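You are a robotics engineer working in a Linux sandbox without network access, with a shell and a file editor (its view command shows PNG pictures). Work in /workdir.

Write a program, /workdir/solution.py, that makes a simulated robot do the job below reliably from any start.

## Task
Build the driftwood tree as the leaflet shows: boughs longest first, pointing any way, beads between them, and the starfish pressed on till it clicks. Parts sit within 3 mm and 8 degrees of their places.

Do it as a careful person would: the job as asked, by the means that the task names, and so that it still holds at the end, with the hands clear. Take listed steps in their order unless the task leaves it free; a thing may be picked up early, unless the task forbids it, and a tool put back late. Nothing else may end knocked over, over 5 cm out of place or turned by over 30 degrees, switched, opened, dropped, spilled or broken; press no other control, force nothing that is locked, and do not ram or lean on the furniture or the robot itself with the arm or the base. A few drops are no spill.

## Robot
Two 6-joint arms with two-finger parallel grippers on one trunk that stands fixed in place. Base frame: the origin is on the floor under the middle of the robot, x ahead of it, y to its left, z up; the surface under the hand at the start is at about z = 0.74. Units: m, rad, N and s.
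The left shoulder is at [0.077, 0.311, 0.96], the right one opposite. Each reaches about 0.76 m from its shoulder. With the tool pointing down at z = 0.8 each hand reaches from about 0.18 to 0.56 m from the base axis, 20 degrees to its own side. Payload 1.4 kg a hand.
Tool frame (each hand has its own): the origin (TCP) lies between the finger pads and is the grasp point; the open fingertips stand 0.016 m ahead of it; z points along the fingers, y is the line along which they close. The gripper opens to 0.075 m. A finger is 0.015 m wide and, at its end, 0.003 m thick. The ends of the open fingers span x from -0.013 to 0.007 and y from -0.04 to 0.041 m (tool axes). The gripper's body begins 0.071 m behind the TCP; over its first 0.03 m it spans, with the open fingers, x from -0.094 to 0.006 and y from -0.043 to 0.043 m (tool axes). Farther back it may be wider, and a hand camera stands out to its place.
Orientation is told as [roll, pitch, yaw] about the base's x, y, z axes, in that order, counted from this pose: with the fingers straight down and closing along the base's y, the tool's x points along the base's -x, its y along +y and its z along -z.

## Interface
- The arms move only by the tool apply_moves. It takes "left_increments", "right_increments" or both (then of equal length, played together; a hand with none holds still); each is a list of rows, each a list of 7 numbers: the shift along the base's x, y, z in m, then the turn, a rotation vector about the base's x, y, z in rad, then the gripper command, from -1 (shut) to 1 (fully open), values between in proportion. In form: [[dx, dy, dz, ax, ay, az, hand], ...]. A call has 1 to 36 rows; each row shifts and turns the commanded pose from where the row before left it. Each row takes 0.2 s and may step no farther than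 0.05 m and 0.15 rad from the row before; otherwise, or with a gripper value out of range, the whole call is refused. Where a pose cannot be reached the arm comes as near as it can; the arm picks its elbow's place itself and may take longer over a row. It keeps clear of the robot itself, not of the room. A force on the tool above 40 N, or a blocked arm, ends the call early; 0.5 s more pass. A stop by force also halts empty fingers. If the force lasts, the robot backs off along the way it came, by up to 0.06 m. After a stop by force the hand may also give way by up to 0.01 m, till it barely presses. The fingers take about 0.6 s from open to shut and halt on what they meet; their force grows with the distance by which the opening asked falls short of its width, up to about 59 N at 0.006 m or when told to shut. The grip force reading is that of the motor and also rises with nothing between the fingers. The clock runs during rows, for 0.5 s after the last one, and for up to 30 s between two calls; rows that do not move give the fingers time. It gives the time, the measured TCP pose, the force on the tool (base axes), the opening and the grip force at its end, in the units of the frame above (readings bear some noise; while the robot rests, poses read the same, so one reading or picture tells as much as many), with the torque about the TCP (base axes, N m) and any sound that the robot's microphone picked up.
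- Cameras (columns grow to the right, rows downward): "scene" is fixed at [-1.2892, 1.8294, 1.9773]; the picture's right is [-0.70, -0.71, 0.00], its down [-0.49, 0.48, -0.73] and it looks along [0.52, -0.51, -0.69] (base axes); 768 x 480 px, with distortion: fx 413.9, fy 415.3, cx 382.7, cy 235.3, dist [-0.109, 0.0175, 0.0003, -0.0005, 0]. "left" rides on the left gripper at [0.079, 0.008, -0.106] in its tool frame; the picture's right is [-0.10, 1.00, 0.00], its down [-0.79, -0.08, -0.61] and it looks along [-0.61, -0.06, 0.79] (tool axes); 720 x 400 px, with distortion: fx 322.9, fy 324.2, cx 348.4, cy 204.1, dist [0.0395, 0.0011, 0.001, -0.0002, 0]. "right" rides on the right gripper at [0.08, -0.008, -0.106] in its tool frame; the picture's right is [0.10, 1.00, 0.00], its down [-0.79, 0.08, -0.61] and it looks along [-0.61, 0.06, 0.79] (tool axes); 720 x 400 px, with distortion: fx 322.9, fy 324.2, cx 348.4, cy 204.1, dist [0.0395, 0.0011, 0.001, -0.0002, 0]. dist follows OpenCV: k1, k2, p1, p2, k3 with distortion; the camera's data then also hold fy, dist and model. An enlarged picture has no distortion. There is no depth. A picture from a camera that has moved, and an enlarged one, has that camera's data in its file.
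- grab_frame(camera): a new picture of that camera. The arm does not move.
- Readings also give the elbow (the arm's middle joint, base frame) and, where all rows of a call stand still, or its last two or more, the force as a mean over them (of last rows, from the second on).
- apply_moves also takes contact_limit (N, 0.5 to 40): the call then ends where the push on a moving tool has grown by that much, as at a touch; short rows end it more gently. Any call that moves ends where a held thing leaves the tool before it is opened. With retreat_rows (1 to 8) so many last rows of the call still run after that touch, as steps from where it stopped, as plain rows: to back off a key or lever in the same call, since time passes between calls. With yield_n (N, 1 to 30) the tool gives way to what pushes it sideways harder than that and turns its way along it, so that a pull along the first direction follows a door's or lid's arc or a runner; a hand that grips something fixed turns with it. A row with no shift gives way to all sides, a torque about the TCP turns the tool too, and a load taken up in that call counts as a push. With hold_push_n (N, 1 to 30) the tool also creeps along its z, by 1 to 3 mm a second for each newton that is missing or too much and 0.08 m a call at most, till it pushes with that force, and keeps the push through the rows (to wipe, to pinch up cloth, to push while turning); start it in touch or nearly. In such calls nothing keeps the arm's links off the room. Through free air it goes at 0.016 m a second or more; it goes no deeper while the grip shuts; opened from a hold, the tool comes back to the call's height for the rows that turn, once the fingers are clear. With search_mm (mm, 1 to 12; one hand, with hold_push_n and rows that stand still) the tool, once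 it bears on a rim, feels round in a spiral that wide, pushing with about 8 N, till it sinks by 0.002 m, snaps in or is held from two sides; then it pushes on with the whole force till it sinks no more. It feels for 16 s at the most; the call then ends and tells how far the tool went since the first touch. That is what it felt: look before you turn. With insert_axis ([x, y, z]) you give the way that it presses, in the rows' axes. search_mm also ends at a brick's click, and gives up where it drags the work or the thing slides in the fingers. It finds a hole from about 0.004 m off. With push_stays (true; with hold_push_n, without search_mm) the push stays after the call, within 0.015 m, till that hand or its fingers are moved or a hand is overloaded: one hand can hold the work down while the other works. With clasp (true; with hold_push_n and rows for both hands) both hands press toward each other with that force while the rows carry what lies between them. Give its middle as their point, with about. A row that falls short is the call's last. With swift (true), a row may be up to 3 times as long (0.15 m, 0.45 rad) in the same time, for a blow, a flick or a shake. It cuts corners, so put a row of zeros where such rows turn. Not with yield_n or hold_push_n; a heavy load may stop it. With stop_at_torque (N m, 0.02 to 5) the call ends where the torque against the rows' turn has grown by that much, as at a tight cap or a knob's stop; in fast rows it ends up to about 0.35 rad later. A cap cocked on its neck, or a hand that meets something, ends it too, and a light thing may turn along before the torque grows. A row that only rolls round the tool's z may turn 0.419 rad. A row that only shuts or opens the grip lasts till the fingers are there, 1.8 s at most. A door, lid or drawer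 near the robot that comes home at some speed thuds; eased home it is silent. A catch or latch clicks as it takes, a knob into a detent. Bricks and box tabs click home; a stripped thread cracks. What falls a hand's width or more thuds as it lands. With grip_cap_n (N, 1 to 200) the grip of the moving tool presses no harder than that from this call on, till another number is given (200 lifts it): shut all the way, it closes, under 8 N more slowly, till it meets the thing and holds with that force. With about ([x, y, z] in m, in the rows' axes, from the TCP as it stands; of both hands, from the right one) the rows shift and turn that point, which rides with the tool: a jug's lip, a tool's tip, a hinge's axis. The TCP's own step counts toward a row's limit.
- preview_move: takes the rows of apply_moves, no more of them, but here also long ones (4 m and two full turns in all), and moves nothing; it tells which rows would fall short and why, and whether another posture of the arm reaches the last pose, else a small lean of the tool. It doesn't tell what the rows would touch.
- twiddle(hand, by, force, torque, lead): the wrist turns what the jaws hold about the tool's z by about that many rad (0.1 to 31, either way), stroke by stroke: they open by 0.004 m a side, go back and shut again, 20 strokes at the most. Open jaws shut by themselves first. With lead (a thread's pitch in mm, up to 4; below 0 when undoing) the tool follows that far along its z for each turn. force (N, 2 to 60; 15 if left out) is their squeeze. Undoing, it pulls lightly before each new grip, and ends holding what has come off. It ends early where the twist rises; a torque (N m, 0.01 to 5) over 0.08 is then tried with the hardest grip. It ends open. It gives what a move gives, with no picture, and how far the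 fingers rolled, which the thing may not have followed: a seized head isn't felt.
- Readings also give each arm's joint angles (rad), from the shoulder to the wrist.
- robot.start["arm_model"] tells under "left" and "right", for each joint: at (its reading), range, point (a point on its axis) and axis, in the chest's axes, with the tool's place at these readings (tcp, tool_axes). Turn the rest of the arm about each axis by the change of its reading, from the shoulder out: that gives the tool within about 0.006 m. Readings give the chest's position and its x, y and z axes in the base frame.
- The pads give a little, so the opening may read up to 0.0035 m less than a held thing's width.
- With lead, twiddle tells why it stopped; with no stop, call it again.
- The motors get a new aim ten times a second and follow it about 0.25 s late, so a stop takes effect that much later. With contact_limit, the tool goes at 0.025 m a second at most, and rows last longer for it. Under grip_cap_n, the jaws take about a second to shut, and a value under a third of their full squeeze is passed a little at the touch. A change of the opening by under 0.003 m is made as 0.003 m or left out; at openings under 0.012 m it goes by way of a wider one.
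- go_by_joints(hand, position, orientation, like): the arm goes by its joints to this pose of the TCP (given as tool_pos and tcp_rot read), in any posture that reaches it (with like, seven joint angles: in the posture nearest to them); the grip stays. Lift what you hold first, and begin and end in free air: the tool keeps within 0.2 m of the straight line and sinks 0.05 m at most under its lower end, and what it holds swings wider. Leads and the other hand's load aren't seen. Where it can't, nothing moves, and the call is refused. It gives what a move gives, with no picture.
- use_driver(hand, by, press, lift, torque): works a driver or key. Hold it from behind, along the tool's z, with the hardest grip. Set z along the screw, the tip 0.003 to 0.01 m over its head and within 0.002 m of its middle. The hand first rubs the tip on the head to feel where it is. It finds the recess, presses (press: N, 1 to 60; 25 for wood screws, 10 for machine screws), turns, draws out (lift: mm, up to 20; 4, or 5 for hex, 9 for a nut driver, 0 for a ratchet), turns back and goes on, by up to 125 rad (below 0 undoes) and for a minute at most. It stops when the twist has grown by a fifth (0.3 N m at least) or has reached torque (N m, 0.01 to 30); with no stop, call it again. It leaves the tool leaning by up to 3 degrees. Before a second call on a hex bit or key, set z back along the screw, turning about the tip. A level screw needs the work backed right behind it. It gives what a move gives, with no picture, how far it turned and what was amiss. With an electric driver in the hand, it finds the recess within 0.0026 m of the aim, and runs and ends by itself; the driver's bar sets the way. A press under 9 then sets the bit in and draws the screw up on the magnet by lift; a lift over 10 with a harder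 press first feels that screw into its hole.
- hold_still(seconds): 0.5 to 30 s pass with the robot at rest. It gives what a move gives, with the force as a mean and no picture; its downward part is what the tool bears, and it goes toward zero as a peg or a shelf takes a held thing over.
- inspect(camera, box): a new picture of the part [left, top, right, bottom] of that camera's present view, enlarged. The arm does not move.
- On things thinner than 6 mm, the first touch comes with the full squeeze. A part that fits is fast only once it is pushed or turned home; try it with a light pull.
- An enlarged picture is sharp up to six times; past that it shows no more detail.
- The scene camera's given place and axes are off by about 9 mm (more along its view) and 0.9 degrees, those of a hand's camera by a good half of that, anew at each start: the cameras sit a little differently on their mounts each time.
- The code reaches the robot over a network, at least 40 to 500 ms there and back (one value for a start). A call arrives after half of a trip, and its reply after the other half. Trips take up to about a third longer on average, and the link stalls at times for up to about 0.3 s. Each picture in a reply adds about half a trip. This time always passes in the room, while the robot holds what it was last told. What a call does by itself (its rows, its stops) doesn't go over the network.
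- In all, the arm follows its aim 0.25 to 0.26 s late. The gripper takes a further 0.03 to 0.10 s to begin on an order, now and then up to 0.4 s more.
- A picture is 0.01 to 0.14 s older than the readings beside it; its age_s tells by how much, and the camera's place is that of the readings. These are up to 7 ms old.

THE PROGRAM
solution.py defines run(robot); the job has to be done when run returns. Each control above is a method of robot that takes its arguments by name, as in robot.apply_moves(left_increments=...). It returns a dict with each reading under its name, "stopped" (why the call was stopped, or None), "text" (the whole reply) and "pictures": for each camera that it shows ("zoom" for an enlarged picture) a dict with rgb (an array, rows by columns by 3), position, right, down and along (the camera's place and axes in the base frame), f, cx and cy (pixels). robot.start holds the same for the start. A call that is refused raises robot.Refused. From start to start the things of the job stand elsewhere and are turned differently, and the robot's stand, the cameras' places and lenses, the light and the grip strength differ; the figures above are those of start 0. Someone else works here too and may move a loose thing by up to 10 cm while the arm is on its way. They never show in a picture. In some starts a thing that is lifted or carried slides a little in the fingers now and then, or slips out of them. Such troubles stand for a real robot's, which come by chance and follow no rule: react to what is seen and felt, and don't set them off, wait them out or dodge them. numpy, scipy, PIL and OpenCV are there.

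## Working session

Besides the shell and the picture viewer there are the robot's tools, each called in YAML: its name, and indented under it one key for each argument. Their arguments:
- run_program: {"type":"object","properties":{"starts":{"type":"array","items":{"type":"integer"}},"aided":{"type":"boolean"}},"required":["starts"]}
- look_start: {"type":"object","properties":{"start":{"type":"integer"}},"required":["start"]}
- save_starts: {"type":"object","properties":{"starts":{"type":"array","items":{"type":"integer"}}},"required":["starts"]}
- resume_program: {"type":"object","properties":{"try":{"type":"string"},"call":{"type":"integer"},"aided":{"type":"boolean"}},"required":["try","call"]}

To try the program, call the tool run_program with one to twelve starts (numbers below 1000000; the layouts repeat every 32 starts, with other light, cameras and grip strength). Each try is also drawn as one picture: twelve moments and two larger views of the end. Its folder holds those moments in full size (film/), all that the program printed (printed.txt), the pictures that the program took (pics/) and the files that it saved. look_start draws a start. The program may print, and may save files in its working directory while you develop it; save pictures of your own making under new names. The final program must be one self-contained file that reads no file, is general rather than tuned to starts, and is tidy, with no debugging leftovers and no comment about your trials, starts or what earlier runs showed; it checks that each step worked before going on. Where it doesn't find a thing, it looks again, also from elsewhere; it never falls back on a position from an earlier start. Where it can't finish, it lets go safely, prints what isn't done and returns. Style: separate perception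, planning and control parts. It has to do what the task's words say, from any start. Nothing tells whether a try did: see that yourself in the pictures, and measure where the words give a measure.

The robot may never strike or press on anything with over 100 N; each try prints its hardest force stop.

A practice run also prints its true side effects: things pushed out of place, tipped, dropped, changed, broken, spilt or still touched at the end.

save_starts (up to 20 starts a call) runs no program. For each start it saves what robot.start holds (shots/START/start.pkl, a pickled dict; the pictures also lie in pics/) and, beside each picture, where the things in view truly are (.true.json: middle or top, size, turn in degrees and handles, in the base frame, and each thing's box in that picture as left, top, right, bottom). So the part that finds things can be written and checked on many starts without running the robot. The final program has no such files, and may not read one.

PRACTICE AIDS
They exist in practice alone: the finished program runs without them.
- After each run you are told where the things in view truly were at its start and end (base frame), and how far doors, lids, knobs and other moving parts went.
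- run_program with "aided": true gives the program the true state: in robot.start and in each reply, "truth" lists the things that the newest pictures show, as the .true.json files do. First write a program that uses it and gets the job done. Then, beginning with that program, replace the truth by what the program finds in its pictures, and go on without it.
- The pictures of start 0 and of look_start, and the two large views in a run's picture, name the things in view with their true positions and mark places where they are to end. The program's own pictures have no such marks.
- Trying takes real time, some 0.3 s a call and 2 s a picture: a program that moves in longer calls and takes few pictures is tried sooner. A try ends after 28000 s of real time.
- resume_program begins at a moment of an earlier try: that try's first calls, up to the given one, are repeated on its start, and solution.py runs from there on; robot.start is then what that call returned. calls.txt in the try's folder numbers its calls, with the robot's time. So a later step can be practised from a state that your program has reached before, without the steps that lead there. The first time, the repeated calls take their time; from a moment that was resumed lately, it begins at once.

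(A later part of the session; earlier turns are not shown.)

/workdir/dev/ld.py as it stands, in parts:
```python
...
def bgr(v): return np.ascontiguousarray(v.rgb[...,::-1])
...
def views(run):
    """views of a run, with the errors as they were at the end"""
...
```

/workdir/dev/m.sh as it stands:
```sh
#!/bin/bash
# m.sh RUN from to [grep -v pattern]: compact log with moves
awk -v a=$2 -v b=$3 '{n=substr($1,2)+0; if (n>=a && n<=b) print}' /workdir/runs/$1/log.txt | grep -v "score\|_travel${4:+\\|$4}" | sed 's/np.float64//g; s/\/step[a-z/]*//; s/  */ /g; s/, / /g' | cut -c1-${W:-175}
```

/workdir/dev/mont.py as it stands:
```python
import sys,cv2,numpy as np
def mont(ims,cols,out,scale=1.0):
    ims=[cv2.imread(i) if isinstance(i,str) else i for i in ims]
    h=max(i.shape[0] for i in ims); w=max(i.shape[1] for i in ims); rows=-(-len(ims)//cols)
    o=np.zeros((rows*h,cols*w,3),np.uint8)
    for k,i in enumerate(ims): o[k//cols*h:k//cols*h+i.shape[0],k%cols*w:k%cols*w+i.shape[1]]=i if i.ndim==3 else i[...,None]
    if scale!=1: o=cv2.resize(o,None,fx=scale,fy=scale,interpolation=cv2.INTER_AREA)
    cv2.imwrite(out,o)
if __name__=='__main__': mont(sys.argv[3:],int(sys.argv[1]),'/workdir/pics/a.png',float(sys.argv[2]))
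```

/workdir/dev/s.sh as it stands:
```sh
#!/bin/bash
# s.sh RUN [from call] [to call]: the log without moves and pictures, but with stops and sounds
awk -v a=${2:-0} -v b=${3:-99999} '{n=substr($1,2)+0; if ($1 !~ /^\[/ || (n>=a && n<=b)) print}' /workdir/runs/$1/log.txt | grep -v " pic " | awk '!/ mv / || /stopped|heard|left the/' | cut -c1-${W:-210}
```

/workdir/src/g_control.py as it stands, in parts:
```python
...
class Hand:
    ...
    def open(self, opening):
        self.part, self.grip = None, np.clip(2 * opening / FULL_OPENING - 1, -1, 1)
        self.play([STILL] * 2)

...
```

run_program:
  starts: [67,37,45,43,47,49,50]
  aided: true

```text
start 67: the program ran to its end; ended at 1695 s after 589 calls; force stops 0; side effects: none; picture: runs/043_start67/film.png
truly, at the start (base frame, m): driftwood bough middle [0.498, -0.188, 0.755], turned 3.0 degrees; teal glass bead middle [0.432, 0.313, 0.754], turned -111.0 degrees; driftwood bough middle [0.499, 0.474, 0.755], turned -23.0 degrees; teal glass bead middle [0.423, -0.131, 0.754], turned -89.0 degrees; driftwood bough middle [0.483, 0.356, 0.755], turned -20.0 degrees; teal glass bead middle [0.394, 0.452, 0.754], turned -111.0 degrees; driftwood bough middle [0.533, -0.072, 0.755], turned 3.0 degrees; green glass bead middle [0.412, -0.073, 0.754], turned -89.0 degrees; driftwood bough middle [0.543, -0.129, 0.755], turned -1.0 degrees; green glass bead middle [0.37, 0.399, 0.754], turned -111.0 degrees; driftwood bough middle [0.529, 0.4, 0.755], turned -20.0 degrees; white glass bead middle [0.445, 0.432, 0.754], turned -111.0 degrees; driftwood bough middle [0.558, -0.013, 0.755], turned 3.0 degrees; white glass bead middle [0.371, 0.336, 0.754], turned -111.0 degrees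; driftwood bough middle [0.504, 0.285, 0.755], turned -23.0 degrees; starfish topper middle [0.357, 0.01, 0.748], turned -165.0 degrees
truly, at the end (base frame, m): driftwood bough middle [0.458, 0.145, 0.777], turned 51.0 degrees; teal glass bead middle [0.458, 0.145, 0.816], turned -135.0 degrees; driftwood bough middle [0.459, 0.144, 0.803], turned -21.0 degrees; teal glass bead middle [0.459, 0.145, 0.841], turned -57.0 degrees; driftwood bough middle [0.458, 0.145, 0.829], turned -23.0 degrees; teal glass bead middle [0.459, 0.145, 0.79], turned -157.0 degrees; green glass bead middle [0.458, 0.145, 0.893], turned -59.0 degrees; green glass bead middle [0.458, 0.145, 0.867], turned -150.0 degrees; driftwood bough middle [0.458, 0.145, 0.906], turned -19.0 degrees; white glass bead middle [0.458, 0.145, 0.945], turned -152.0 degrees; driftwood bough middle [0.459, 0.145, 0.932], turned -20.0 degrees; white glass bead middle [0.459, 0.145, 0.919], turned -138.0 degrees; driftwood bough middle [0.458, 0.144, 0.958], turned -21.0 degrees; starfish topper middle [0.458, 0.145, 1.003], turned 143.0 degrees; left driftwood board middle [0.468, 0.393, 0.744], turned -111.0 degrees; stone tree stand middle [0.458, 0.145, 0.862], turned -90.0 degrees
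With 9 parts on the rod: the green is not where it was.
The tree is built, and the starfish has clicked home.

start 37: the program ran to its end; ended at 1711 s after 622 calls; force stops 0; side effects: none; picture: runs/043_start37/film.png
truly, at the start (base frame, m): driftwood bough middle [0.547, -0.327, 0.755], turned 5.0 degrees; teal glass bead middle [0.504, 0.201, 0.754], turned -91.0 degrees; driftwood bough middle [0.511, 0.375, 0.755], turned -3.0 degrees; teal glass bead middle [0.468, -0.274, 0.754], turned -87.0 degrees; driftwood bough middle [0.537, 0.259, 0.755], turned 0.0 degrees; teal glass bead middle [0.421, 0.318, 0.754], turned -91.0 degrees; driftwood bough middle [0.576, -0.21, 0.755], turned 5.0 degrees; green glass bead middle [0.455, -0.217, 0.754], turned -87.0 degrees; driftwood bough middle [0.588, -0.267, 0.755], turned 1.0 degrees; green glass bead middle [0.416, 0.26, 0.754], turned -91.0 degrees; driftwood bough middle [0.566, 0.316, 0.755], turned 0.0 degrees; white glass bead middle [0.476, 0.318, 0.754], turned -91.0 degrees; driftwood bough middle [0.601, -0.134, 0.755], turned 16.0 degrees; white glass bead middle [0.458, 0.195, 0.754], turned -157.0 degrees; driftwood bough middle [0.581, 0.2, 0.755], turned -3.0 degrees; starfish topper middle [0.429, -0.081, 0.748], turned 98.0 degrees
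truly, at the end (base frame, m): driftwood bough middle [0.507, 0.045, 0.777], turned 40.0 degrees; teal glass bead middle [0.508, 0.044, 0.841], turned -106.0 degrees; driftwood bough middle [0.508, 0.045, 0.803], turned -28.0 degrees; teal glass bead middle [0.508, 0.045, 0.79], turned -52.0 degrees; driftwood bough middle [0.509, 0.045, 0.829], turned -30.0 degrees; teal glass bead middle [0.508, 0.044, 0.816], turned -124.0 degrees; driftwood bough middle [0.508, 0.045, 0.854], turned 34.0 degrees; green glass bead middle [0.508, 0.045, 0.867], turned -62.0 degrees; driftwood bough middle [0.507, 0.045, 0.88], turned 46.0 degrees; green glass bead middle [0.508, 0.046, 0.893], turned -114.0 degrees; driftwood bough middle [0.508, 0.045, 0.906], turned -29.0 degrees; white glass bead middle [0.508, 0.045, 0.945], turned -123.0 degrees; driftwood bough middle [0.508, 0.045, 0.932], turned 45.0 degrees; white glass bead middle [0.508, 0.045, 0.919], turned -173.0 degrees; driftwood bough middle [0.508, 0.045, 0.958], turned -24.0 degrees; starfish topper middle [0.508, 0.045, 1.003], turned 123.0 degrees
The tree is built, and the starfish has clicked home.

start 45: the program ran to its end; ended at 1693 s after 598 calls; force stops 0; side effects: none; picture: runs/043_start45/film.png
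truly, at the start (base frame, m): driftwood bough middle [0.48, -0.278, 0.755], turned 0.0 degrees; teal glass bead middle [0.437, 0.202, 0.754], turned -100.0 degrees; driftwood bough middle [0.471, 0.372, 0.755], turned -12.0 degrees; teal glass bead middle [0.408, -0.218, 0.754], turned -92.0 degrees; driftwood bough middle [0.478, 0.254, 0.755], turned -9.0 degrees; teal glass bead middle [0.372, 0.33, 0.754], turned -100.0 degrees; driftwood bough middle [0.521, -0.165, 0.755], turned 0.0 degrees; green glass bead middle [0.4, -0.159, 0.754], turned -92.0 degrees; driftwood bough middle [0.528, -0.222, 0.755], turned -4.0 degrees; green glass bead middle [0.359, 0.274, 0.754], turned -100.0 degrees; driftwood bough middle [0.515, 0.306, 0.755], turned -9.0 degrees; white glass bead middle [0.427, 0.321, 0.754], turned -100.0 degrees; driftwood bough middle [0.549, -0.108, 0.755], turned 0.0 degrees; white glass bead middle [0.373, 0.213, 0.754], turned -100.0 degrees; driftwood bough middle [0.513, 0.189, 0.755], turned -12.0 degrees; starfish topper middle [0.414, -0.088, 0.756], turned -61.0 degrees
truly, at the end (base frame, m): driftwood bough middle [0.457, 0.046, 0.777], turned 44.0 degrees; teal glass bead middle [0.458, 0.044, 0.816], turned -116.0 degrees; driftwood bough middle [0.457, 0.044, 0.803], turned -32.0 degrees; teal glass bead middle [0.458, 0.045, 0.841], turned -66.0 degrees; driftwood bough middle [0.458, 0.045, 0.829], turned -34.0 degrees; teal glass bead middle [0.458, 0.045, 0.79], turned -140.0 degrees; driftwood bough middle [0.458, 0.045, 0.854], turned 38.0 degrees; green glass bead middle [0.458, 0.046, 0.893], turned -73.0 degrees; driftwood bough middle [0.457, 0.045, 0.88], turned 42.0 degrees; green glass bead middle [0.458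, 0.044, 0.867], turned -128.0 degrees; driftwood bough middle [0.458, 0.045, 0.906], turned -32.0 degrees; white glass bead middle [0.458, 0.045, 0.945], turned -137.0 degrees; driftwood bough middle [0.458, 0.045, 0.932], turned 44.0 degrees; white glass bead middle [0.458, 0.045, 0.919], turned -116.0 degrees; driftwood bough middle [0.457, 0.045, 0.958], turned -31.0 degrees; starfish topper middle [0.458, 0.044, 1.003], turned 66.0 degrees
The tree is built, and the starfish has clicked home.

start 43: the program ran to its end; ended at 2032 s after 689 calls; force stops 0; side effects: none; picture: runs/043_start43/film.png
truly, at the start (base frame, m): driftwood bough middle [0.418, -0.136, 0.755], turned 2.0 degrees; teal glass bead middle [0.41, 0.355, 0.754], turned -92.0 degrees; driftwood bough middle [0.42, 0.528, 0.755], turned -4.0 degrees; teal glass bead middle [0.343, -0.079, 0.754], turned -90.0 degrees; driftwood bough middle [0.443, 0.412, 0.755], turned -1.0 degrees; teal glass bead middle [0.328, 0.473, 0.754], turned -92.0 degrees; driftwood bough middle [0.454, -0.021, 0.755], turned 2.0 degrees; green glass bead middle [0.352, -0.032, 0.754], turned -69.0 degrees; driftwood bough middle [0.463, -0.079, 0.755], turned -2.0 degrees; green glass bead middle [0.322, 0.416, 0.754], turned -92.0 degrees; driftwood bough middle [0.473, 0.469, 0.755], turned -1.0 degrees; white glass bead middle [0.383, 0.472, 0.754], turned -92.0 degrees; driftwood bough middle [0.48, 0.037, 0.755], turned 2.0 degrees; white glass bead middle [0.345, 0.357, 0.754], turned -92.0 degrees; driftwood bough middle [0.486, 0.352, 0.755], turned -4.0 degrees; starfish topper middle [0.378, 0.073, 0.753], turned -161.0 degrees
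truly, at the end (base frame, m): driftwood bough middle [0.409, 0.195, 0.777], turned -15.0 degrees; teal glass bead middle [0.408, 0.195, 0.816], turned -120.0 degrees; driftwood bough middle [0.408, 0.195, 0.803], turned -16.0 degrees; teal glass bead middle [0.408, 0.195, 0.842], turned -39.0 degrees; driftwood bough middle [0.408, 0.195, 0.829], turned -18.0 degrees; teal glass bead middle [0.408, 0.195, 0.79], turned -141.0 degrees; driftwood bough middle [0.408, 0.195, 0.855], turned -20.0 degrees; green glass bead middle [0.408, 0.195, 0.867], turned -37.0 degrees; driftwood bough middle [0.409, 0.195, 0.88], turned -14.0 degrees; green glass bead middle [0.408, 0.194, 0.893], turned -146.0 degrees; driftwood bough middle [0.408, 0.195, 0.906], turned -15.0 degrees; white glass bead middle [0.408, 0.195, 0.945], turned -133.0 degrees; driftwood bough middle [0.409, 0.195, 0.932], turned -13.0 degrees; white glass bead middle [0.408, 0.195, 0.919], turned -123.0 degrees; driftwood bough middle [0.408, 0.194, 0.958], turned -12.0 degrees; starfish topper middle [0.253, 0.334, 0.748], turned 31.0 degrees
With 1 parts on the rod: the teal is not where it was.
With 15 parts on the rod: the fingers have no good grip on the star.
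With 15 parts on the rod: the left hand was stopped: stopped in row 4 (left hand): the force on the tool changed by as much as was asked; the commanded pose now lies on the row's line, as far along as the tool got.
With 15 parts on the rod: the left hand was stopped: stopped in row 7 (left hand): the force on the tool changed by as much as was asked; the commanded pose now lies on the row's line, as far along as the tool got.
With 15 parts on the rod: the left hand was stopped: stopped in row 9 (left hand): the force on the tool changed by as much as was asked; the commanded pose now lies on the row's line, as far along as the tool got.
With 15 parts on the rod: the left hand was stopped: stopped in row 9 (left hand): the force on the tool changed by as much as was asked; the commanded pose now lies on the row's line, as far along as the tool got.
With 15 parts on the rod: the left hand was stopped: stopped in row 7 (left hand): the force on the tool changed by as much as was asked; the commanded pose now lies on the row's line, as far along as the tool got.
With 15 parts on the rod: the left hand was stopped: stopped in row 7 (left hand): the force on the tool changed by as much as was asked; the commanded pose now lies on the row's line, as far along as the tool got.
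With 15 parts on the rod: the left hand was stopped: stopped in row 9 (left hand): the force on the tool changed by as much as was asked; the commanded pose now lies on the row's line, as far along as the tool got.
Not done: star, pressing the starfish home.

start 47: the program ran to its end; ended at 1624 s after 565 calls; force stops 0; side effects: none; picture: runs/043_start47/film.png
truly, at the start (base frame, m): driftwood bough middle [0.487, -0.24, 0.755], turned 4.0 degrees; teal glass bead middle [0.46, 0.24, 0.754], turned -87.0 degrees; driftwood bough middle [0.457, 0.413, 0.755], turned 1.0 degrees; teal glass bead middle [0.402, -0.196, 0.754], turned -73.0 degrees; driftwood bough middle [0.49, 0.299, 0.755], turned 4.0 degrees; teal glass bead middle [0.37, 0.352, 0.754], turned -87.0 degrees; driftwood bough middle [0.519, -0.123, 0.755], turned 4.0 degrees; green glass bead middle [0.398, -0.128, 0.754], turned -88.0 degrees; driftwood bough middle [0.53, -0.18, 0.755], turned 0.0 degrees; green glass bead middle [0.369, 0.293, 0.754], turned -87.0 degrees; driftwood bough middle [0.515, 0.358, 0.755], turned 4.0 degrees; white glass bead middle [0.427, 0.368, 0.754], turned 17.0 degrees; driftwood bough middle [0.542, -0.064, 0.755], turned 4.0 degrees; white glass bead middle [0.395, 0.237, 0.754], turned -87.0 degrees; driftwood bough middle [0.537, 0.243, 0.755], turned 1.0 degrees; starfish topper middle [0.461, -0.057, 0.756], turned 91.0 degrees
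truly, at the end (base frame, m): driftwood bough middle [0.457, 0.096, 0.777], turned 47.0 degrees; teal glass bead middle [0.458, 0.095, 0.816], turned -105.0 degrees; driftwood bough middle [0.457, 0.094, 0.803], turned -26.0 degrees; teal glass bead middle [0.459, 0.095, 0.841], turned -46.0 degrees; driftwood bough middle [0.458, 0.095, 0.829], turned -29.0 degrees; teal glass bead middle [0.458, 0.095, 0.79], turned -124.0 degrees; driftwood bough middle [0.459, 0.095, 0.854], turned 41.0 degrees; green glass bead middle [0.458, 0.096, 0.893], turned -68.0 degrees; driftwood bough middle [0.458, 0.095, 0.88], turned 46.0 degrees; green glass bead middle [0.458, 0.094, 0.867], turned -113.0 degrees; driftwood bough middle [0.458, 0.095, 0.906], turned -26.0 degrees; white glass bead middle [0.458, 0.095, 0.945], turned -17.0 degrees; white glass bead middle [0.458, 0.095, 0.919], turned -102.0 degrees; driftwood bough middle [0.457, 0.095, 0.958], turned -27.0 degrees; starfish topper middle [0.459, 0.095, 1.003], turned 156.0 degrees; left driftwood board middle [0.462, 0.325, 0.744], turned -88.0 degrees
With 6 parts on the rod: the bough is not where it was.
The tree is built, and the starfish has clicked home.

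start 49: the program ran to its end; ended at 1565 s after 573 calls; force stops 0; side effects: none; picture: runs/043_start49/film.png
truly, at the start (base frame, m): driftwood bough middle [0.528, -0.306, 0.755], turned 2.0 degrees; teal glass bead middle [0.48, 0.208, 0.754], turned -78.0 degrees; driftwood bough middle [0.495, 0.389, 0.755], turned -1.0 degrees; teal glass bead middle [0.466, -0.241, 0.754], turned -116.0 degrees; driftwood bough middle [0.525, 0.274, 0.755], turned 2.0 degrees; teal glass bead middle [0.407, 0.329, 0.754], turned -89.0 degrees; driftwood bough middle [0.565, -0.191, 0.755], turned 2.0 degrees; green glass bead middle [0.444, -0.19, 0.754], turned -90.0 degrees; driftwood bough middle [0.574, -0.248, 0.755], turned -2.0 degrees; green glass bead middle [0.404, 0.271, 0.754], turned -89.0 degrees; driftwood bough middle [0.552, 0.333, 0.755], turned 2.0 degrees; white glass bead middle [0.462, 0.331, 0.754], turned -89.0 degrees; driftwood bough middle [0.591, -0.133, 0.755], turned 2.0 degrees; white glass bead middle [0.43, 0.214, 0.754], turned -89.0 degrees; driftwood bough middle [0.572, 0.217, 0.755], turned -1.0 degrees; starfish topper middle [0.451, -0.088, 0.752], turned 15.0 degrees
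truly, at the end (base frame, m): driftwood bough middle [0.508, 0.045, 0.777], turned 40.0 degrees; teal glass bead middle [0.508, 0.044, 0.816], turned -95.0 degrees; driftwood bough middle [0.508, 0.045, 0.803], turned -28.0 degrees; teal glass bead middle [0.507, 0.045, 0.841], turned -85.0 degrees; driftwood bough middle [0.508, 0.045, 0.829], turned -31.0 degrees; teal glass bead middle [0.508, 0.044, 0.79], turned -131.0 degrees; driftwood bough middle [0.508, 0.045, 0.854], turned 35.0 degrees; green glass bead middle [0.508, 0.046, 0.893], turned -70.0 degrees; driftwood bough middle [0.508, 0.045, 0.88], turned 39.0 degrees; green glass bead middle [0.508, 0.045, 0.867], turned -112.0 degrees; driftwood bough middle [0.509, 0.045, 0.906], turned -28.0 degrees; white glass bead middle [0.508, 0.045, 0.945], turned -143.0 degrees; driftwood bough middle [0.508, 0.045, 0.932], turned 41.0 degrees; white glass bead middle [0.508, 0.045, 0.919], turned -105.0 degrees; driftwood bough middle [0.508, 0.044, 0.958], turned -27.0 degrees; starfish topper middle [0.508, 0.044, 1.003], turned 124.0 degrees
The tree is built, and the starfish has clicked home.

start 50: the program ran to its end; ended at 1640 s after 576 calls; force stops 0; side effects: none; picture: runs/043_start50/film.png
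truly, at the start (base frame, m): driftwood bough middle [0.517, -0.274, 0.755], turned -11.0 degrees; teal glass bead middle [0.498, 0.235, 0.754], turned -91.0 degrees; driftwood bough middle [0.507, 0.408, 0.755], turned -3.0 degrees; teal glass bead middle [0.457, -0.201, 0.754], turned -103.0 degrees; driftwood bough middle [0.532, 0.292, 0.755], turned 0.0 degrees; teal glass bead middle [0.416, 0.352, 0.754], turned -91.0 degrees; driftwood bough middle [0.579, -0.17, 0.755], turned -11.0 degrees; green glass bead middle [0.461, -0.142, 0.754], turned -103.0 degrees; driftwood bough middle [0.574, -0.228, 0.755], turned -15.0 degrees; green glass bead middle [0.411, 0.294, 0.754], turned -91.0 degrees; driftwood bough middle [0.561, 0.349, 0.755], turned 0.0 degrees; white glass bead middle [0.471, 0.351, 0.754], turned -91.0 degrees; driftwood bough middle [0.617, -0.119, 0.755], turned -11.0 degrees; white glass bead middle [0.433, 0.236, 0.754], turned -91.0 degrees; driftwood bough middle [0.575, 0.233, 0.755], turned -3.0 degrees; starfish topper middle [0.409, -0.1, 0.751], turned 87.0 degrees
truly, at the end (base frame, m): driftwood bough middle [0.508, 0.046, 0.777], turned 40.0 degrees; teal glass bead middle [0.508, 0.044, 0.816], turned -110.0 degrees; driftwood bough middle [0.508, 0.044, 0.803], turned -29.0 degrees; teal glass bead middle [0.508, 0.044, 0.841], turned -78.0 degrees; driftwood bough middle [0.508, 0.045, 0.829], turned -31.0 degrees; teal glass bead middle [0.508, 0.045, 0.79], turned -130.0 degrees; driftwood bough middle [0.508, 0.045, 0.854], turned 35.0 degrees; green glass bead middle [0.508, 0.046, 0.893], turned -86.0 degrees; driftwood bough middle [0.508, 0.046, 0.88], turned 39.0 degrees; green glass bead middle [0.508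, 0.045, 0.867], turned -120.0 degrees; driftwood bough middle [0.508, 0.044, 0.906], turned -29.0 degrees; white glass bead middle [0.507, 0.045, 0.945], turned -129.0 degrees; driftwood bough middle [0.508, 0.045, 0.932], turned 42.0 degrees; white glass bead middle [0.508, 0.045, 0.919], turned -110.0 degrees; driftwood bough middle [0.508, 0.044, 0.958], turned -28.0 degrees; starfish topper middle [0.508, 0.045, 1.003], turned 118.0 degrees
The tree is built, and the starfish has clicked home.
```

```bash
cd /workdir
for s in 67 37 45 47 49 50; do echo -n "$s: "; grep "lean\|wiggle\|press " runs/043_start$s/log.txt | grep -v " pic \| mv " | sed 's/^\[[0-9]*\] *//; s/\([0-9]\.[0-9]\)[0-9]*/\1/g; s/  */ /g' | tr '\n' ';' | cut -c1-260; echo; done; dev/s.sh 043_start43 | grep "star" | cut -c1-120 | head -9
```

```text
67: lean 0.7 [-1.6 2.0 8.4] [-2.5 -1.4];lean 0.7 [-0.0 0.1 0.3] [-0.0 -0.0];lean 0.7 [ 0.1 -0.1 0.0 ] [0.7 0.0];press 20 True True;

37: lean 0.7 [ 1.5 -1.3 0.7] [0.9 1.5];lean 0.7 [-0.2 0.1 -0.4] [0.8 1.4 ];press 20 True True;

45: lean 0.6 [-1.3 1.1 8.1] [-1.2 -1.3];lean 0.6 [0.0 0.1 0.4] [-1.3 -1.1];lean 0.6 [-0.0 0.1 0.0 ] [-1.3 -1.1];wiggle [ 0.8 -1.9 11.2];press 20 True True;

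47: lean 0.6 [ 1.0 -1.5 1.9] [1.4 1.3];lean 0.6 [-0.1 0.4 -0.2] [1.2 0.8];wiggle [ 0.5 0.0 13.2];press 20 True True;

49: lean 0.7 [ 1.9 -3.8 -1.6 ] [3.0 2.1];lean 0.6 [-0.1 -0.0 1.1] [ 0.0 -0.1];lean 0.6 [-0.2 0.0 -0.1] [-0.1 -0.2];wiggle [ 1.2 1.6 12.4];press 20 True True;

50: lean 0.6 [ 4.7 -3.0 -5.3] [2.6 4.8 ];lean 0.6 [-0.1 -0.1 -0.2] [ 0.2 -0.0];lean 0.6 [0.1 0.0 0.1] [ 0.6 -0.0 ];press 20 True True;

[60]    star [0.3695 0.0697 0.752 ] 84 floor 0.7480 0 0.030 []
[521] plan 15 star 0.030 [0.3681 0.0721 0.754 ] left False [ 0.0121 -0.0124  0.0058]
[532] SETBACK the fingers have no good grip on the star
[539] plan 15 star 0.030 [0.374  0.0737 0.7539] left False [ 0.0104  0.     -0.024 ]
[562] plan 15 star 0.030 [0.2513 0.3322 0.7492] left True [ 0.007  0.    -0.028]
[578] plan 15 star 0.030 [0.2514 0.3323 0.7493] left True [ 0.007  0.    -0.028]
[594] plan 15 star 0.030 [0.2512 0.3322 0.7497] left True [ 0.0073  0.     -0.026 ]
[610] plan 15 star 0.030 [0.251  0.3321 0.7497] left True [ 0.0073  0.     -0.026 ]
[626] plan 15 star 0.030 [0.2508 0.3323 0.7498] left False [ 0.0062  0.     -0.0299]
```

```bash
cd /workdir && W=140 dev/m.sh 043_start43 562 573 " pic " | cut -c1-135; python3 - <<'E'
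exec(open('/workdir/dev/ld.py').read())
V=views('043_start43'); I=[v.n for v in V if v.who[0]=='take' and v.call>520][:4]; print(I)
mont([bgr(V[i]) for i in (I[0],I[2])],2,'/workdir/pics/a.png',.7)
E
```

```text
[562] plan 15 star 0.030 [0.2513 0.3322 0.7492] left True [ 0.007 0. -0.028]
[563] mv l 2 open/take/carry_out d [0. 0. 0.] p [0.2495 0.3114 0.8262] F [0.8 0.2 -0.4] w 0.0615 0.1
[566] refit 0.69 miss 0.5
[568] refit 0.68 miss 0.1
[569] mv l 11 arrive/take d [ -0.5 -15.1 -38.3] p [0.2661 0.3636 0.7863] F [-0.6 -0.1 0.2] w 0.0615 0.1
[570] mv l 9 arrive/take d [ -1.2 -0.8 -22.8] p [0.2627 0.3633 0.7646] F [-0.1 0.2 1.2] w 0.0615 0.1
[571] mv l 4 arrive/take d [ 2.2 -0.5 -1.1] p [0.2624 0.3633 0.7648] F [-1.1 0.0 0.3] w 0.0615 0.1 stopped in row 4 (left hand): the fo
[571] SETBACK the left hand was stopped: stopped in row 4 (left hand): the force on the tool changed by as much as was asked; the comma
[572] mv l 14 free_hands d [-0.8 0.4 61.1] p [0.2615 0.3629 0.8242] F [0.1 -0.2 -0.7] w 0.0615 0.0
[136, 141, 146, 151]
```

View /workdir/pics/a.png

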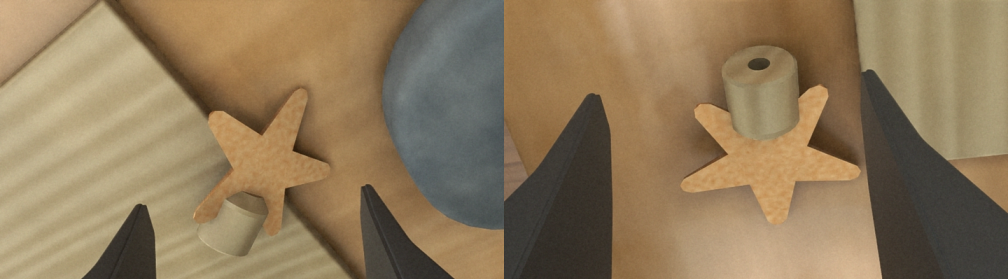

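```bash
cd /workdir && ls src dev | head -120 && wc -l src/*.py && cat src/i_job.py
```

```text
dev:
D.pkl
build.sh
cal1.pkl
cal1.py
cal2.py
cals.pkl
cands.pkl
dry.py
dry.sh
e1.py
e10.py
e11.py
e12.py
e13.py
e14.py
e15.py
e16.py
e17.py
e18.py
e19.py
e2.py
e20.py
e21.py
e3.py
e4.py
e5.py
e6.py
e7.py
e8.py
e9.py
fake.py
gauge.pkl
gtcal.pkl
gtcal.py
h.py
kin.py
lay.pkl
ld.py
log.py
lying.pkl
m.sh
map.pkl
marks22.pkl
marks22b.pkl
mont.py
moved.py
p1.py
pnp0.py
rows.pkl
s.sh
sol_030.py
sol_031.py
sol_036.py
sol_037.py
sol_043.py
src_037
starfit.pkl
sub.py
t1.py
t10.py
t11.py
t12.py
t13.py
t14.py
t15.py
t16.py
t17.py
t18.py
t19.py
t2.py
t20.py
t21.py
t22.py
t23.py
t24.py
t25.py
t26.py
t27.py
t28.py
t29.py
t3.py
t30.py
t31.py
t32.py
t33.py
t34.py
t35.py
t36.py
t37.py
t38.py
t39.py
t4.py
t40.py
t41.py
t42.py
t43.py
t44.py
t45.py
t46.py
t47.py
t48.py
t49.py
t5.py
t50.py
t51.py
t52.py
t53.py
t54.py
t6.py
t7.py
t8.py
t9.py
t_ik.py
tilt.pkl
v.py

src:
a_base.py
b_vheld.py
   285 src/a_base.py
    70 src/b_vheld.py
   318 src/b_views.py
   143 src/b_wstar.py
   112 src/c_calib.py
   166 src/d_bench.py
   145 src/e_plan.py
   239 src/f_moves.py
   212 src/g_control.py
   241 src/h_scout.py
   249 src/i_job.py
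  2180 total


# ======================================================================================
# The job
# ======================================================================================

TRIES = 10  # for each step
PRESSES = (20, 25, 30)  # the forces with which the starfish is pressed, one after the other
SQUEEZES = {"bough": 60, "star": 15, "bead": 20}


class Builder:
    def __init__(self, robot):
        self.mishaps = (Setback, robot.Refused, np.linalg.LinAlgError)
        self.bench = Bench()
        self.crew = Crew(robot, self.bench)
        self.scout = Scout(self.crew)
        self.last_seen = WORK_MIDDLE  # where a part that has gone missing was last
        self.surveyed = self.clicked = False

    # ---- choosing a part ----

    def choose(self):
        """A plan for the next part, or for one that has to be moved first."""
        bench = self.bench
        for part in bench.wanted():
            if not part.certain:
                self.scout.examine(part)
        if not bench.wanted() and not self.scout.search(self.last_seen, bench.wanted):
            raise Setback(f"the next {bench.next_kind} is not to be found")
        plan = plan_next(self.crew.arms, bench)
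        if plan is None:
            places = np.array([part.pose.p for part in bench.wanted()])
            for part in bench.parts:
                part.failures.clear()
            for part in [part for part in bench.parts if np.linalg.norm(places - part.pose.p, axis=1).min() < 0.12]:
                self.scout.examine(part)
            raise Setback(f"the next {bench.next_kind} cannot be taken as it lies")
        if not plan.part.certain:
            self.scout.examine(plan.part)
            return self.choose()
        return plan

    # ---- taking it, and laying it down ----

    def confirm(self, part, view):
        self.last_seen = part.pose.p
        if not self.scout.sight(part, view):
            part.certain = False
            raise Setback(f"the {part.kind} is not where it was")

    def take(self, hand, plan):
        bench, part, grasp = self.bench, plan.part, plan.grasp
        hand.open(approach_opening(part))
        part.marks = []
        view = (self.scout.look_down_on(hand, part, facing(part.pose @ grasp))
                or self.scout.look_down_on(hand, part, ahead_of(hand, part.pose.p)))
        if view is not None:
            self.confirm(part, view)
        self.crew.go(hand, before_grasp(part.pose @ grasp))
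        self.confirm(part, hand.look(corners(part.pose.p, [0.045, 0.045, 0.008])))
        is_due = part in bench.wanted() or not plan.on_rod
        if not (is_due and can_reach(hand.arm, part, part.pose, grasp, shrunk(bench.blocks([part]), 0.002))):
            raise Setback(f"the {part.kind} does not lie as it seemed")
        tool = part.pose @ grasp
        part.certain = False
        hand.arrive(tool.shifted(UP * 0.022), np.array([0.0015, 0.0015, 0.006]), 3)
        hand.arrive(tool, 0.001, 3, contact_limit=8)
        hand.close_on(part, SQUEEZES.get(part.kind, SQUEEZES["bead"]))
        hand.held = Pose(hand.held.p * [1, 0, 1], hand.held.R)
        if not hand.holds_well:
            hand.open(approach_opening(part))
            raise Setback(f"the fingers have no good grip on the {part.kind}")
        bench.parts.remove(part)
        if part.kind == "bough":
            bench.vacated.append((part.pose.p - UP * part.height, bearing(part.pose.R[:, 0])))
        hand.move(hand.pose.shifted(UP * APPROACH))

    def lay_down(self, hand, goal):
        part, tool = hand.part, goal @ hand.held.inverse()
        self.crew.go(hand, tool.shifted(UP * APPROACH))
        hand.arrive(tool.shifted(UP * 0.015), np.array([0.003, 0.003, 0.006]), 2)
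        hand.move(tool.shifted(-UP * 0.002), contact_limit=5)
        if hand.pose.p[2] > tool.p[2] + 0.012 and goal is not part.pose:
            raise Setback(f"the {part.kind} does not get down to the table")
        part.pose, part.floor = goal, part.floor + goal.p[2] - part.pose.p[2]
        self.bench.parts.append(part)
        hand.open(approach_opening(part))
        hand.move(before_grasp(hand.pose))

    # ---- on the rod ----

    def line_up(self, hand, axes):
        """Moves the held part till its hole is just over the rod's tip. Gives the tool's pose at which the two would meet."""
        tip = self.bench.tip
        for attempt in range(6):
            if hand.part.kind == "star" and attempt < 3:
                self.scout.gauge_lean(hand)
                axes = righted(hand.arm, axes, hand.held, hand.mouth, self.bench)
            self.scout.gauge(hand)
            offset = hand.pose @ hand.mouth - tip
            L('offset', offset * 1e3); tr()  # DEV
            meeting = Pose.placing(hand.mouth, tip, axes)
            is_over = np.linalg.norm(offset[:2]) < 0.0013 + 0.0002 * attempt and 0.002 < offset[2] < 2 * HOVER
            if is_over and hand.pose.is_near(meeting, np.inf, 2.5 * DEG):
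                return meeting
            hand.arrive(meeting.shifted(UP * HOVER), np.array([0.0007, 0.0007, 0.004]), 2)
        raise Setback(f"the {hand.part.kind} cannot be lined up with the rod")

    @staticmethod
    def lower(hand, goal):
        """Tells whether the hand has got down to `goal`. If not, it no longer pushes."""
        ran = hand.move(goal, contact_limit=6, pace=GENTLE / 2)
        if ran and hand.pose.p[2] > goal.p[2] + 0.007:
            L('wiggle', (hand.pose.p - goal.p) * 1e3)  # DEV
            ran = hand.wiggle(goal)
        lag = hand.pose.p - goal.p
        L('lower', lag * 1e3)  # DEV
        if ran and np.linalg.norm(lag) > 0.009:
            hand.move(hand.pose.shifted(UP * lag[2]))
        return np.linalg.norm(lag) <= 0.009

    def thread(self, hand, goal):
        bench, part, grasp = self.bench, hand.part, hand.held.inverse()
        meeting = Pose.placing(hand.mouth, bench.tip, (goal @ grasp).R)
        fall = free_fall(hand.arm, part, grasp, goal, bench, bench.blocks())
        self.crew.go(hand, meeting.shifted(UP * 3 * HOVER))
        for _ in range(2):
            hand.arrive(meeting.shifted(UP * 1.5 * HOVER), np.array([0.002, 0.002, 0.004]), 2)
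            meeting = self.line_up(hand, meeting.R)
            if self.lower(hand, meeting.shifted(-UP * ENTRY)) or self.is_on_rod(hand) and not hand.holds_well:
                break
        else:
            hand.arrive(meeting.shifted(UP * 2 * HOVER), 0.004)
            raise Setback(f"the {part.kind} does not go on the rod")
        self.crew.park(hand.other)
        depth = max(bench.tip[2] - (goal.p[2] - part.height) - fall, ENTRY)
        for stage in np.linspace(ENTRY, depth, int((depth - ENTRY) / 0.04 + 1.95))[1:]:
            if not self.lower(hand, meeting.shifted(-UP * stage)):
                break
        self.let_go(hand)

    def is_on_rod(self, hand):
        mouth = hand.pose @ hand.mouth
        return np.linalg.norm((mouth - self.bench.tip)[:2]) < 0.02 and mouth[2] < self.bench.tip[2] - 0.006

    def let_go(self, hand):
        """Opens the fingers, and sees whether what they had has become a part of the tree or where else it is."""
        bench, part, pose = self.bench, hand.part, hand.pose @ hand.held
        self.last_seen = pose.p
        hand.open(approach_opening(part))
        hand.withdraw()
        if np.linalg.norm((pose.p - bench.tip)[:2]) < 0.03:
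            seat = ROD_TOP - STAR_SEAT if part.kind == "star" else bench.seat
            part.pose = Pose(bench.rod(seat + part.height), turn(UP * bearing(pose.R[:, 0])))
            bench.tree.append(part)
            if part.kind == "star" or self.scout.stack_reaches(hand, bench.seat, part.height / 2):
                return
            bench.tree.pop()
        count = sum(other.kind == part.kind for other in bench.parts)
        self.scout.search(pose.p, lambda: sum(other.kind == part.kind for other in bench.parts) > count)

    def press_star(self):
        """Presses on the starfish's shoulders, harder each time, till it clicks."""
        bench, star = self.bench, self.bench.tree[-1]
        hand = self.crew.hand_of(plan_press(self.crew.arms, star, bench.blocks([star]))[0])
        self.crew.park(hand.other)
        seen = self.scout.star_on_rod(hand, star)
        tool = plan_press([hand.arm], star, bench.blocks([star]))[1]
        above, tolerance = tool.shifted(UP * 0.012), np.array([0.001, 0.001, 0.005])
        hand.open(STRADDLE)
        self.crew.go(hand, before_press(tool))
        hand.arrive(above, tolerance, 3)
        for force in PRESSES:
            hand.move(tool.shifted(-UP * 0.004))
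            borne, self.clicked = hand.press(force)
            L('press', force, borne, self.clicked)  # DEV
            hand.arrive(above, tolerance * [3, 3, 1], 3)
            if self.clicked or not borne:
                break
        hand.move(before_press(tool))
        if not (self.clicked or borne or seen):
            bench.tree.pop()
        if not self.clicked:
            raise Setback("the starfish has not clicked home")

    # ---- the whole ----

    def free_hands(self):
        """Puts down what the hands still hold after a setback."""
        for hand in self.crew.hands:
            if hand.part and (hand.emptied or self.is_on_rod(hand)):
                self.let_go(hand)
            elif hand.part:
                self.lay_down(hand, hand.part.pose)
            elif hand.pose.p[2] < BOARD_Z + APPROACH:
                hand.move(hand.pose.shifted(UP * APPROACH))

    def carry_out(self, plan):
        hand = self.crew.hand_of(plan.arm)
        try:
            self.take(hand, plan)
            (self.thread if plan.on_rod else self.lay_down)(hand, plan.goal)
        except Setback:
            plan.part.failures += [(plan.arm, pose @ plan.grasp) for pose in (plan.part.pose, plan.goal)]
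            raise

    def step(self):
        self.free_hands()
        if not self.surveyed:
            self.scout.survey()
            self.surveyed = True
            self.bench.sort_boughs(); inventory(self); save(self)  # DEV
        elif len(self.bench.tree) == len(ORDER):
            self.press_star()
        elif not self.bench.tip_certain:
            self.scout.locate_rod()
        else:
            plan = self.choose()
            L('plan', len(self.bench.tree), plan.part.kind, '%.3f' % plan.part.length, plan.part.pose.p, plan.arm.side, plan.on_rod, plan.grasp.p)  # DEV
            self.carry_out(plan)

    def attempt(self, action):
        try:
            action()
        except self.mishaps as mishap:
            print(f"With {len(self.bench.tree)} parts on the rod: {mishap}.")
            L('SETBACK', mishap)  # DEV

    def build(self):
        tries = collections.Counter()
        while not self.clicked and tries[len(self.bench.tree)] < TRIES:
            tries[len(self.bench.tree)] += 1
            self.attempt(self.step)

    def clear_away(self):
        self.attempt(self.free_hands)
        for hand in self.crew.hands if self.bench.tip is not None else ():
            self.attempt(functools.partial(self.crew.park, hand))


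def run(robot):
    builder = Builder(robot)
    builder.build()
    builder.clear_away()
    if builder.clicked:
        print("The tree is built, and the starfish has clicked home.")
    else:
        print("Not done:", *(f"{kind}," for kind in ORDER[len(builder.bench.tree):]), "pressing the starfish home.")
```

```bash
cd /workdir && cat src/g_control.py
```

```text
# ======================================================================================
# Control
# ======================================================================================

GENTLE, BRISK = 0.002, 0.007  # by how much one row's step may differ from the step before
STILL = np.zeros(6)
FEELING = 3.0  # the force with which a hand feels for what it is to press
GOOD_GRIPS = {"bough": (0.018, 0.03), "star": (0.03, 0.052), "bead": (0.0203, 0.027)}  # openings at which a part is well held


def eased(poses, pace):
    """Poses along the same way, one for each row, whose steps grow and shrink smoothly."""
    shifts = [b.p - a.p for a, b in zip(poses, poses[1:])]
    spins = [turn_between(a.R, b.R) for a, b in zip(poses, poses[1:])]
    ends = np.cumsum([0] + [max(np.linalg.norm(shift), 0.25 * np.linalg.norm(spin), 1e-6) for shift, spin in zip(shifts, spins)])
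    count = int(np.pi * max(np.sqrt(ends[-1] / 2 / pace), ends[-1] / 0.07)) + 1
    stations = np.interp(ends[-1] * (1 - np.cos(np.arange(1, count + 1) * np.pi / count)) / 2, ends, np.arange(len(ends)))
    pieces = np.minimum(stations.astype(int), len(shifts) - 1)
    return [Pose(poses[i].p + shifts[i] * share, turn(spins[i] * share) @ poses[i].R) for i, share in zip(pieces, stations - pieces)]


class Hand:
    """Moves one arm, works its fingers and takes its camera's pictures. Poses are true poses."""

    def __init__(self, robot, side):
        self.robot, self.side = robot, side
        self.arm = Arm(robot.start, side)
        self.other = None
        self.grip = 1.0
        self.part = None
        self.held = None  # the pose of that part in the tool's frame
        self.trail = collections.deque(maxlen=5)  # where its latest legs through free air began
        self._note(robot.start)

    def _note(self, reply):
        self.reply, self.reading = reply, read_pose(reply, self.side)
        self.joints = np.array(reply[self.side + "_joint angles"])[Arm.JOINTS]
        self.opening = reply[self.side + "_gripper_width"]
        self.force = np.array(reply[self.side + "_contact_force"])
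        self.hindrance = reply.get("stopped") or ("out of reach" if "out of reach" in reply.get("text", "") else None)

    @property
    def pose(self):
        return self.arm.true_pose(self.reading, self.joints)

    @property
    def shape(self):
        if self.part is None:
            return Shape(self.arm, self.opening)
        balls = self.part.balls()
        return Shape(self.arm, self.opening, [np.column_stack([self.held @ balls[:, :3], balls[:, 3]])])

    @property
    def mouth(self):
        """The lower end of the held part's hole, in the tool's frame."""
        return self.held @ (-UP * self.part.height)

    @property
    def holds_well(self):
        least, most = GOOD_GRIPS.get(self.part.kind, GOOD_GRIPS["bead"])
        return least < self.opening < most

    @property
    def emptied(self):
        """Whether the fingers have lost the part that they had."""
        return self.part is not None and self.opening < 0.006

    def play(self, steps, **options):
        """Plays shifts and turns. Tells whether they ran to their end."""
        for first in range(0, len(steps), 36):
            rows = [[*map(float, step), float(self.grip)] for step in steps[first:first + 36]]
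            reply = self.robot.apply_moves(**{self.side + "_increments": rows}, **options)
            self._note(reply)
            self.other._note(reply)
            for hand in (self, self.other):
                if hand.emptied:
                    raise Setback(f"the {hand.part.kind} has slipped out of the {hand.side} hand")
            if self.hindrance:
                return False
        return True

    def follow(self, *legs, pace=GENTLE, **options):
        """Goes through the poses of each leg, and comes softly to rest at its end."""
        start = self.pose
        here, steps = self.arm.reading_at(start), []
        for leg in legs:
            for pose in eased([start, *leg], pace):
                for there in here.way_to(self.arm.reading_at(pose), 0.048, 0.145):
                    steps.append(np.r_[there.p - here.p, turn_between(here.R, there.R)])
                    here = there
            start = leg[-1]
        return self.play(steps + [STILL] * (1 if pace <= GENTLE else 3), **options)

    def move(self, goal, **options):
        return self.follow([goal], **options)

    def arrive(self, goal, tolerance, tries=4, **options):
        """Moves to `goal`, and takes up what the soft joints have left of the way."""
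        for _ in range(tries):
            near = abs(goal.p - self.pose.p) < tolerance
            if near.all() and np.linalg.norm(turn_between(self.pose.R, goal.R)) < 1.2 * DEG:
                return
            if not self.move(goal.shifted(UP * (self.pose.p - goal.p) * near), **options):
                raise Setback(f"the {self.side} hand was stopped: {self.hindrance}")

    def withdraw(self):
        """Draws the fingers back along their length, less far where the arm cannot fold any more."""
        poses = [self.pose.shifted(-self.pose.R[:, 2] * back) for back in (0.05, 0.04, 0.03, 0.02)]
        self.move(next((pose for pose in poses if self.arm.slack(pose) > 0), poses[-1]))

    def wiggle(self, goal):
        """Keeps the downward push, and goes twice round a small circle over `goal` to free what sticks."""
        middle = goal.shifted(UP * (self.pose.p - goal.p))
        circle = [middle.shifted(0.0035 * level(facing(goal) + angle)) for angle in np.arange(4, 21) * 45 * DEG]
        return self.follow(circle + [middle], pace=GENTLE / 6)

    def _bear_down(self, anchor, pushes):
        """Goes through these downward pushes, one a row. The joints give way under them, so they are aimed past their places.
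        What the tool has strayed sideways or turned from the reading `anchor` is taken up."""
        aims = [self.arm.chain(self.joints + self.arm.lag_under(self.joints, -UP * push))[0] for push in pushes]
        strayed = np.r_[(anchor.p - self.reading.p) * [1, 1, 0], turn_between(self.reading.R, anchor.R)]
        steps = [np.r_[b.p - a.p, turn_between(a.R, b.R)] + strayed / (len(aims) - 1) for a, b in zip(aims, aims[1:])]
        return self.play(steps + [STILL])

    def press(self, force):
        """Feels whether the tool rests on something. If so, presses down on that and lets up again.
        Tells whether it has been borne, and whether something clicked."""
        anchor = self.reading
        push = FEELING if self._bear_down(anchor, np.linspace(0, FEELING, 4)) else 0.0
        if anchor.p[2] - self.reading.p[2] > 0.015:
            return False, False
        is_let_up = self._bear_down(anchor, np.r_[np.linspace(push, force, 10), force, np.linspace(force, 0, 10)])
        clicked = any(sound in self.reply["text"] for sound in ("click", "snap"))
        if not is_let_up and self.force[2] > FEELING:
            self._bear_down(anchor, np.linspace(self.force[2], 0, 10))
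        return True, clicked

    def open(self, opening):
        self.part, self.grip = None, np.clip(2 * opening / FULL_OPENING - 1, -1, 1)
        self.play([STILL] * 2)

    def close_on(self, part, force):
        self.grip = -1.0
        self.play([STILL] * 2, grip_cap_n=force)
        self.part, self.held = part, self.pose.inverse() @ part.pose

    def look(self, points=None):
        """A picture that takes in these points, or all that the camera sees."""
        low, high = np.zeros(2), self.arm.frame_size
        if points is not None:
            local = (self.pose @ self.arm.mount).local(points)
            pixels = local[:, :2] / np.maximum(local[:, 2:], 0.02) * self.arm.lens[0] + self.arm.lens[1:]
            low = np.clip(pixels.min(0), 0, self.arm.frame_size - [120, 66])
            high = np.clip(pixels.max(0), low + [120, 66], self.arm.frame_size)
        reply = self.robot.inspect(camera=self.side, box=[int(edge) for edge in (*low, *high)])
        view = View(reply["pictures"]["zoom"], self.arm, self.joints, self.opening)
        self.reading = view.reading
        return view


class Crew:
    """Takes the two hands through free air, one at a time."""

    def __init__(self, robot, bench):
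        self.bench = bench
        self.hands = left, right = [Hand(robot, side) for side in SIDES]
        left.other, right.other = right, left
        self.arms = [hand.arm for hand in self.hands]

    def hand_of(self, arm):
        return self.hands[self.arms.index(arm)]

    def nearest_first(self, place):
        """The hands that are free."""
        return sorted((hand for hand in self.hands if hand.part is None), key=lambda hand: np.linalg.norm(place - hand.arm.shoulder))

    def _travel(self, hand, goal):
        """Tells whether there was a free way."""
        blocks = hand.other.shape.blocks(hand.other.pose, 0.02)
        if clearance(hand.shape.at(goal), blocks) < 0.025:
            return False
        legs = plan_route(hand.shape, hand.pose, goal, blocks + self.bench.blocks(rod_margin=0.02), hand.trail)
        if legs is None:
            return False
        hand.trail.extend([hand.pose] + [leg[-1] for leg in legs[:-1]])
        arrived = hand.follow(*legs, pace=BRISK / 2 if hand.part else BRISK)
        if hand.reply["stopped"]:
            raise Setback(f"the {hand.side} arm was stopped: {hand.hindrance}")
        return arrived

    def reach(self, hand, goal):
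        """Takes a hand to `goal` if there is a way. The other one makes room if it has to and is free."""
        return self._travel(hand, goal) or (hand.other.part is None and self._travel(hand.other, rest_pose(hand.other.side))
                                            and self._travel(hand, goal))

    def go(self, hand, goal):
        if not self.reach(hand, goal):
            raise Setback(f"the {hand.side} hand has no free way")

    def park(self, hand):
        if np.linalg.norm(hand.pose.p - rest_pose(hand.side).p) > 0.02:
            self.go(hand, rest_pose(hand.side))

    def look_at(self, hand, target, half, heading, elevation, distance):
        """A view of the box round `target`; None if the hand cannot get to a place for it."""
        blocks = self.bench.blocks(rod_margin=0.02) + (hand.other.shape.blocks(hand.other.pose, 0.04) if hand.other.part else [])
        pose = viewpoint(hand.arm, target, heading, elevation, distance, blocks)
        if pose is None or not self.reach(hand, pose):
            return None
        return hand.look(corners(target, half))
```

```bash
cd /workdir && cat dev/s.sh; ls -d */ | head -80 | tr '\n' ' '; ls tries 2>/dev/null | tail -12
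```

```text
#!/bin/bash
# s.sh RUN [from call] [to call]: the log without moves and pictures, but with stops and sounds
awk -v a=${2:-0} -v b=${3:-99999} '{n=substr($1,2)+0; if ($1 !~ /^\[/ || (n>=a && n<=b)) print}' /workdir/runs/$1/log.txt | grep -v " pic " | awk '!/ mv / || /stopped|heard|left the/' | cut -c1-${W:-210}
__pycache__/ dev/ pics/ runs/ shots/ src/ start0/ 
```

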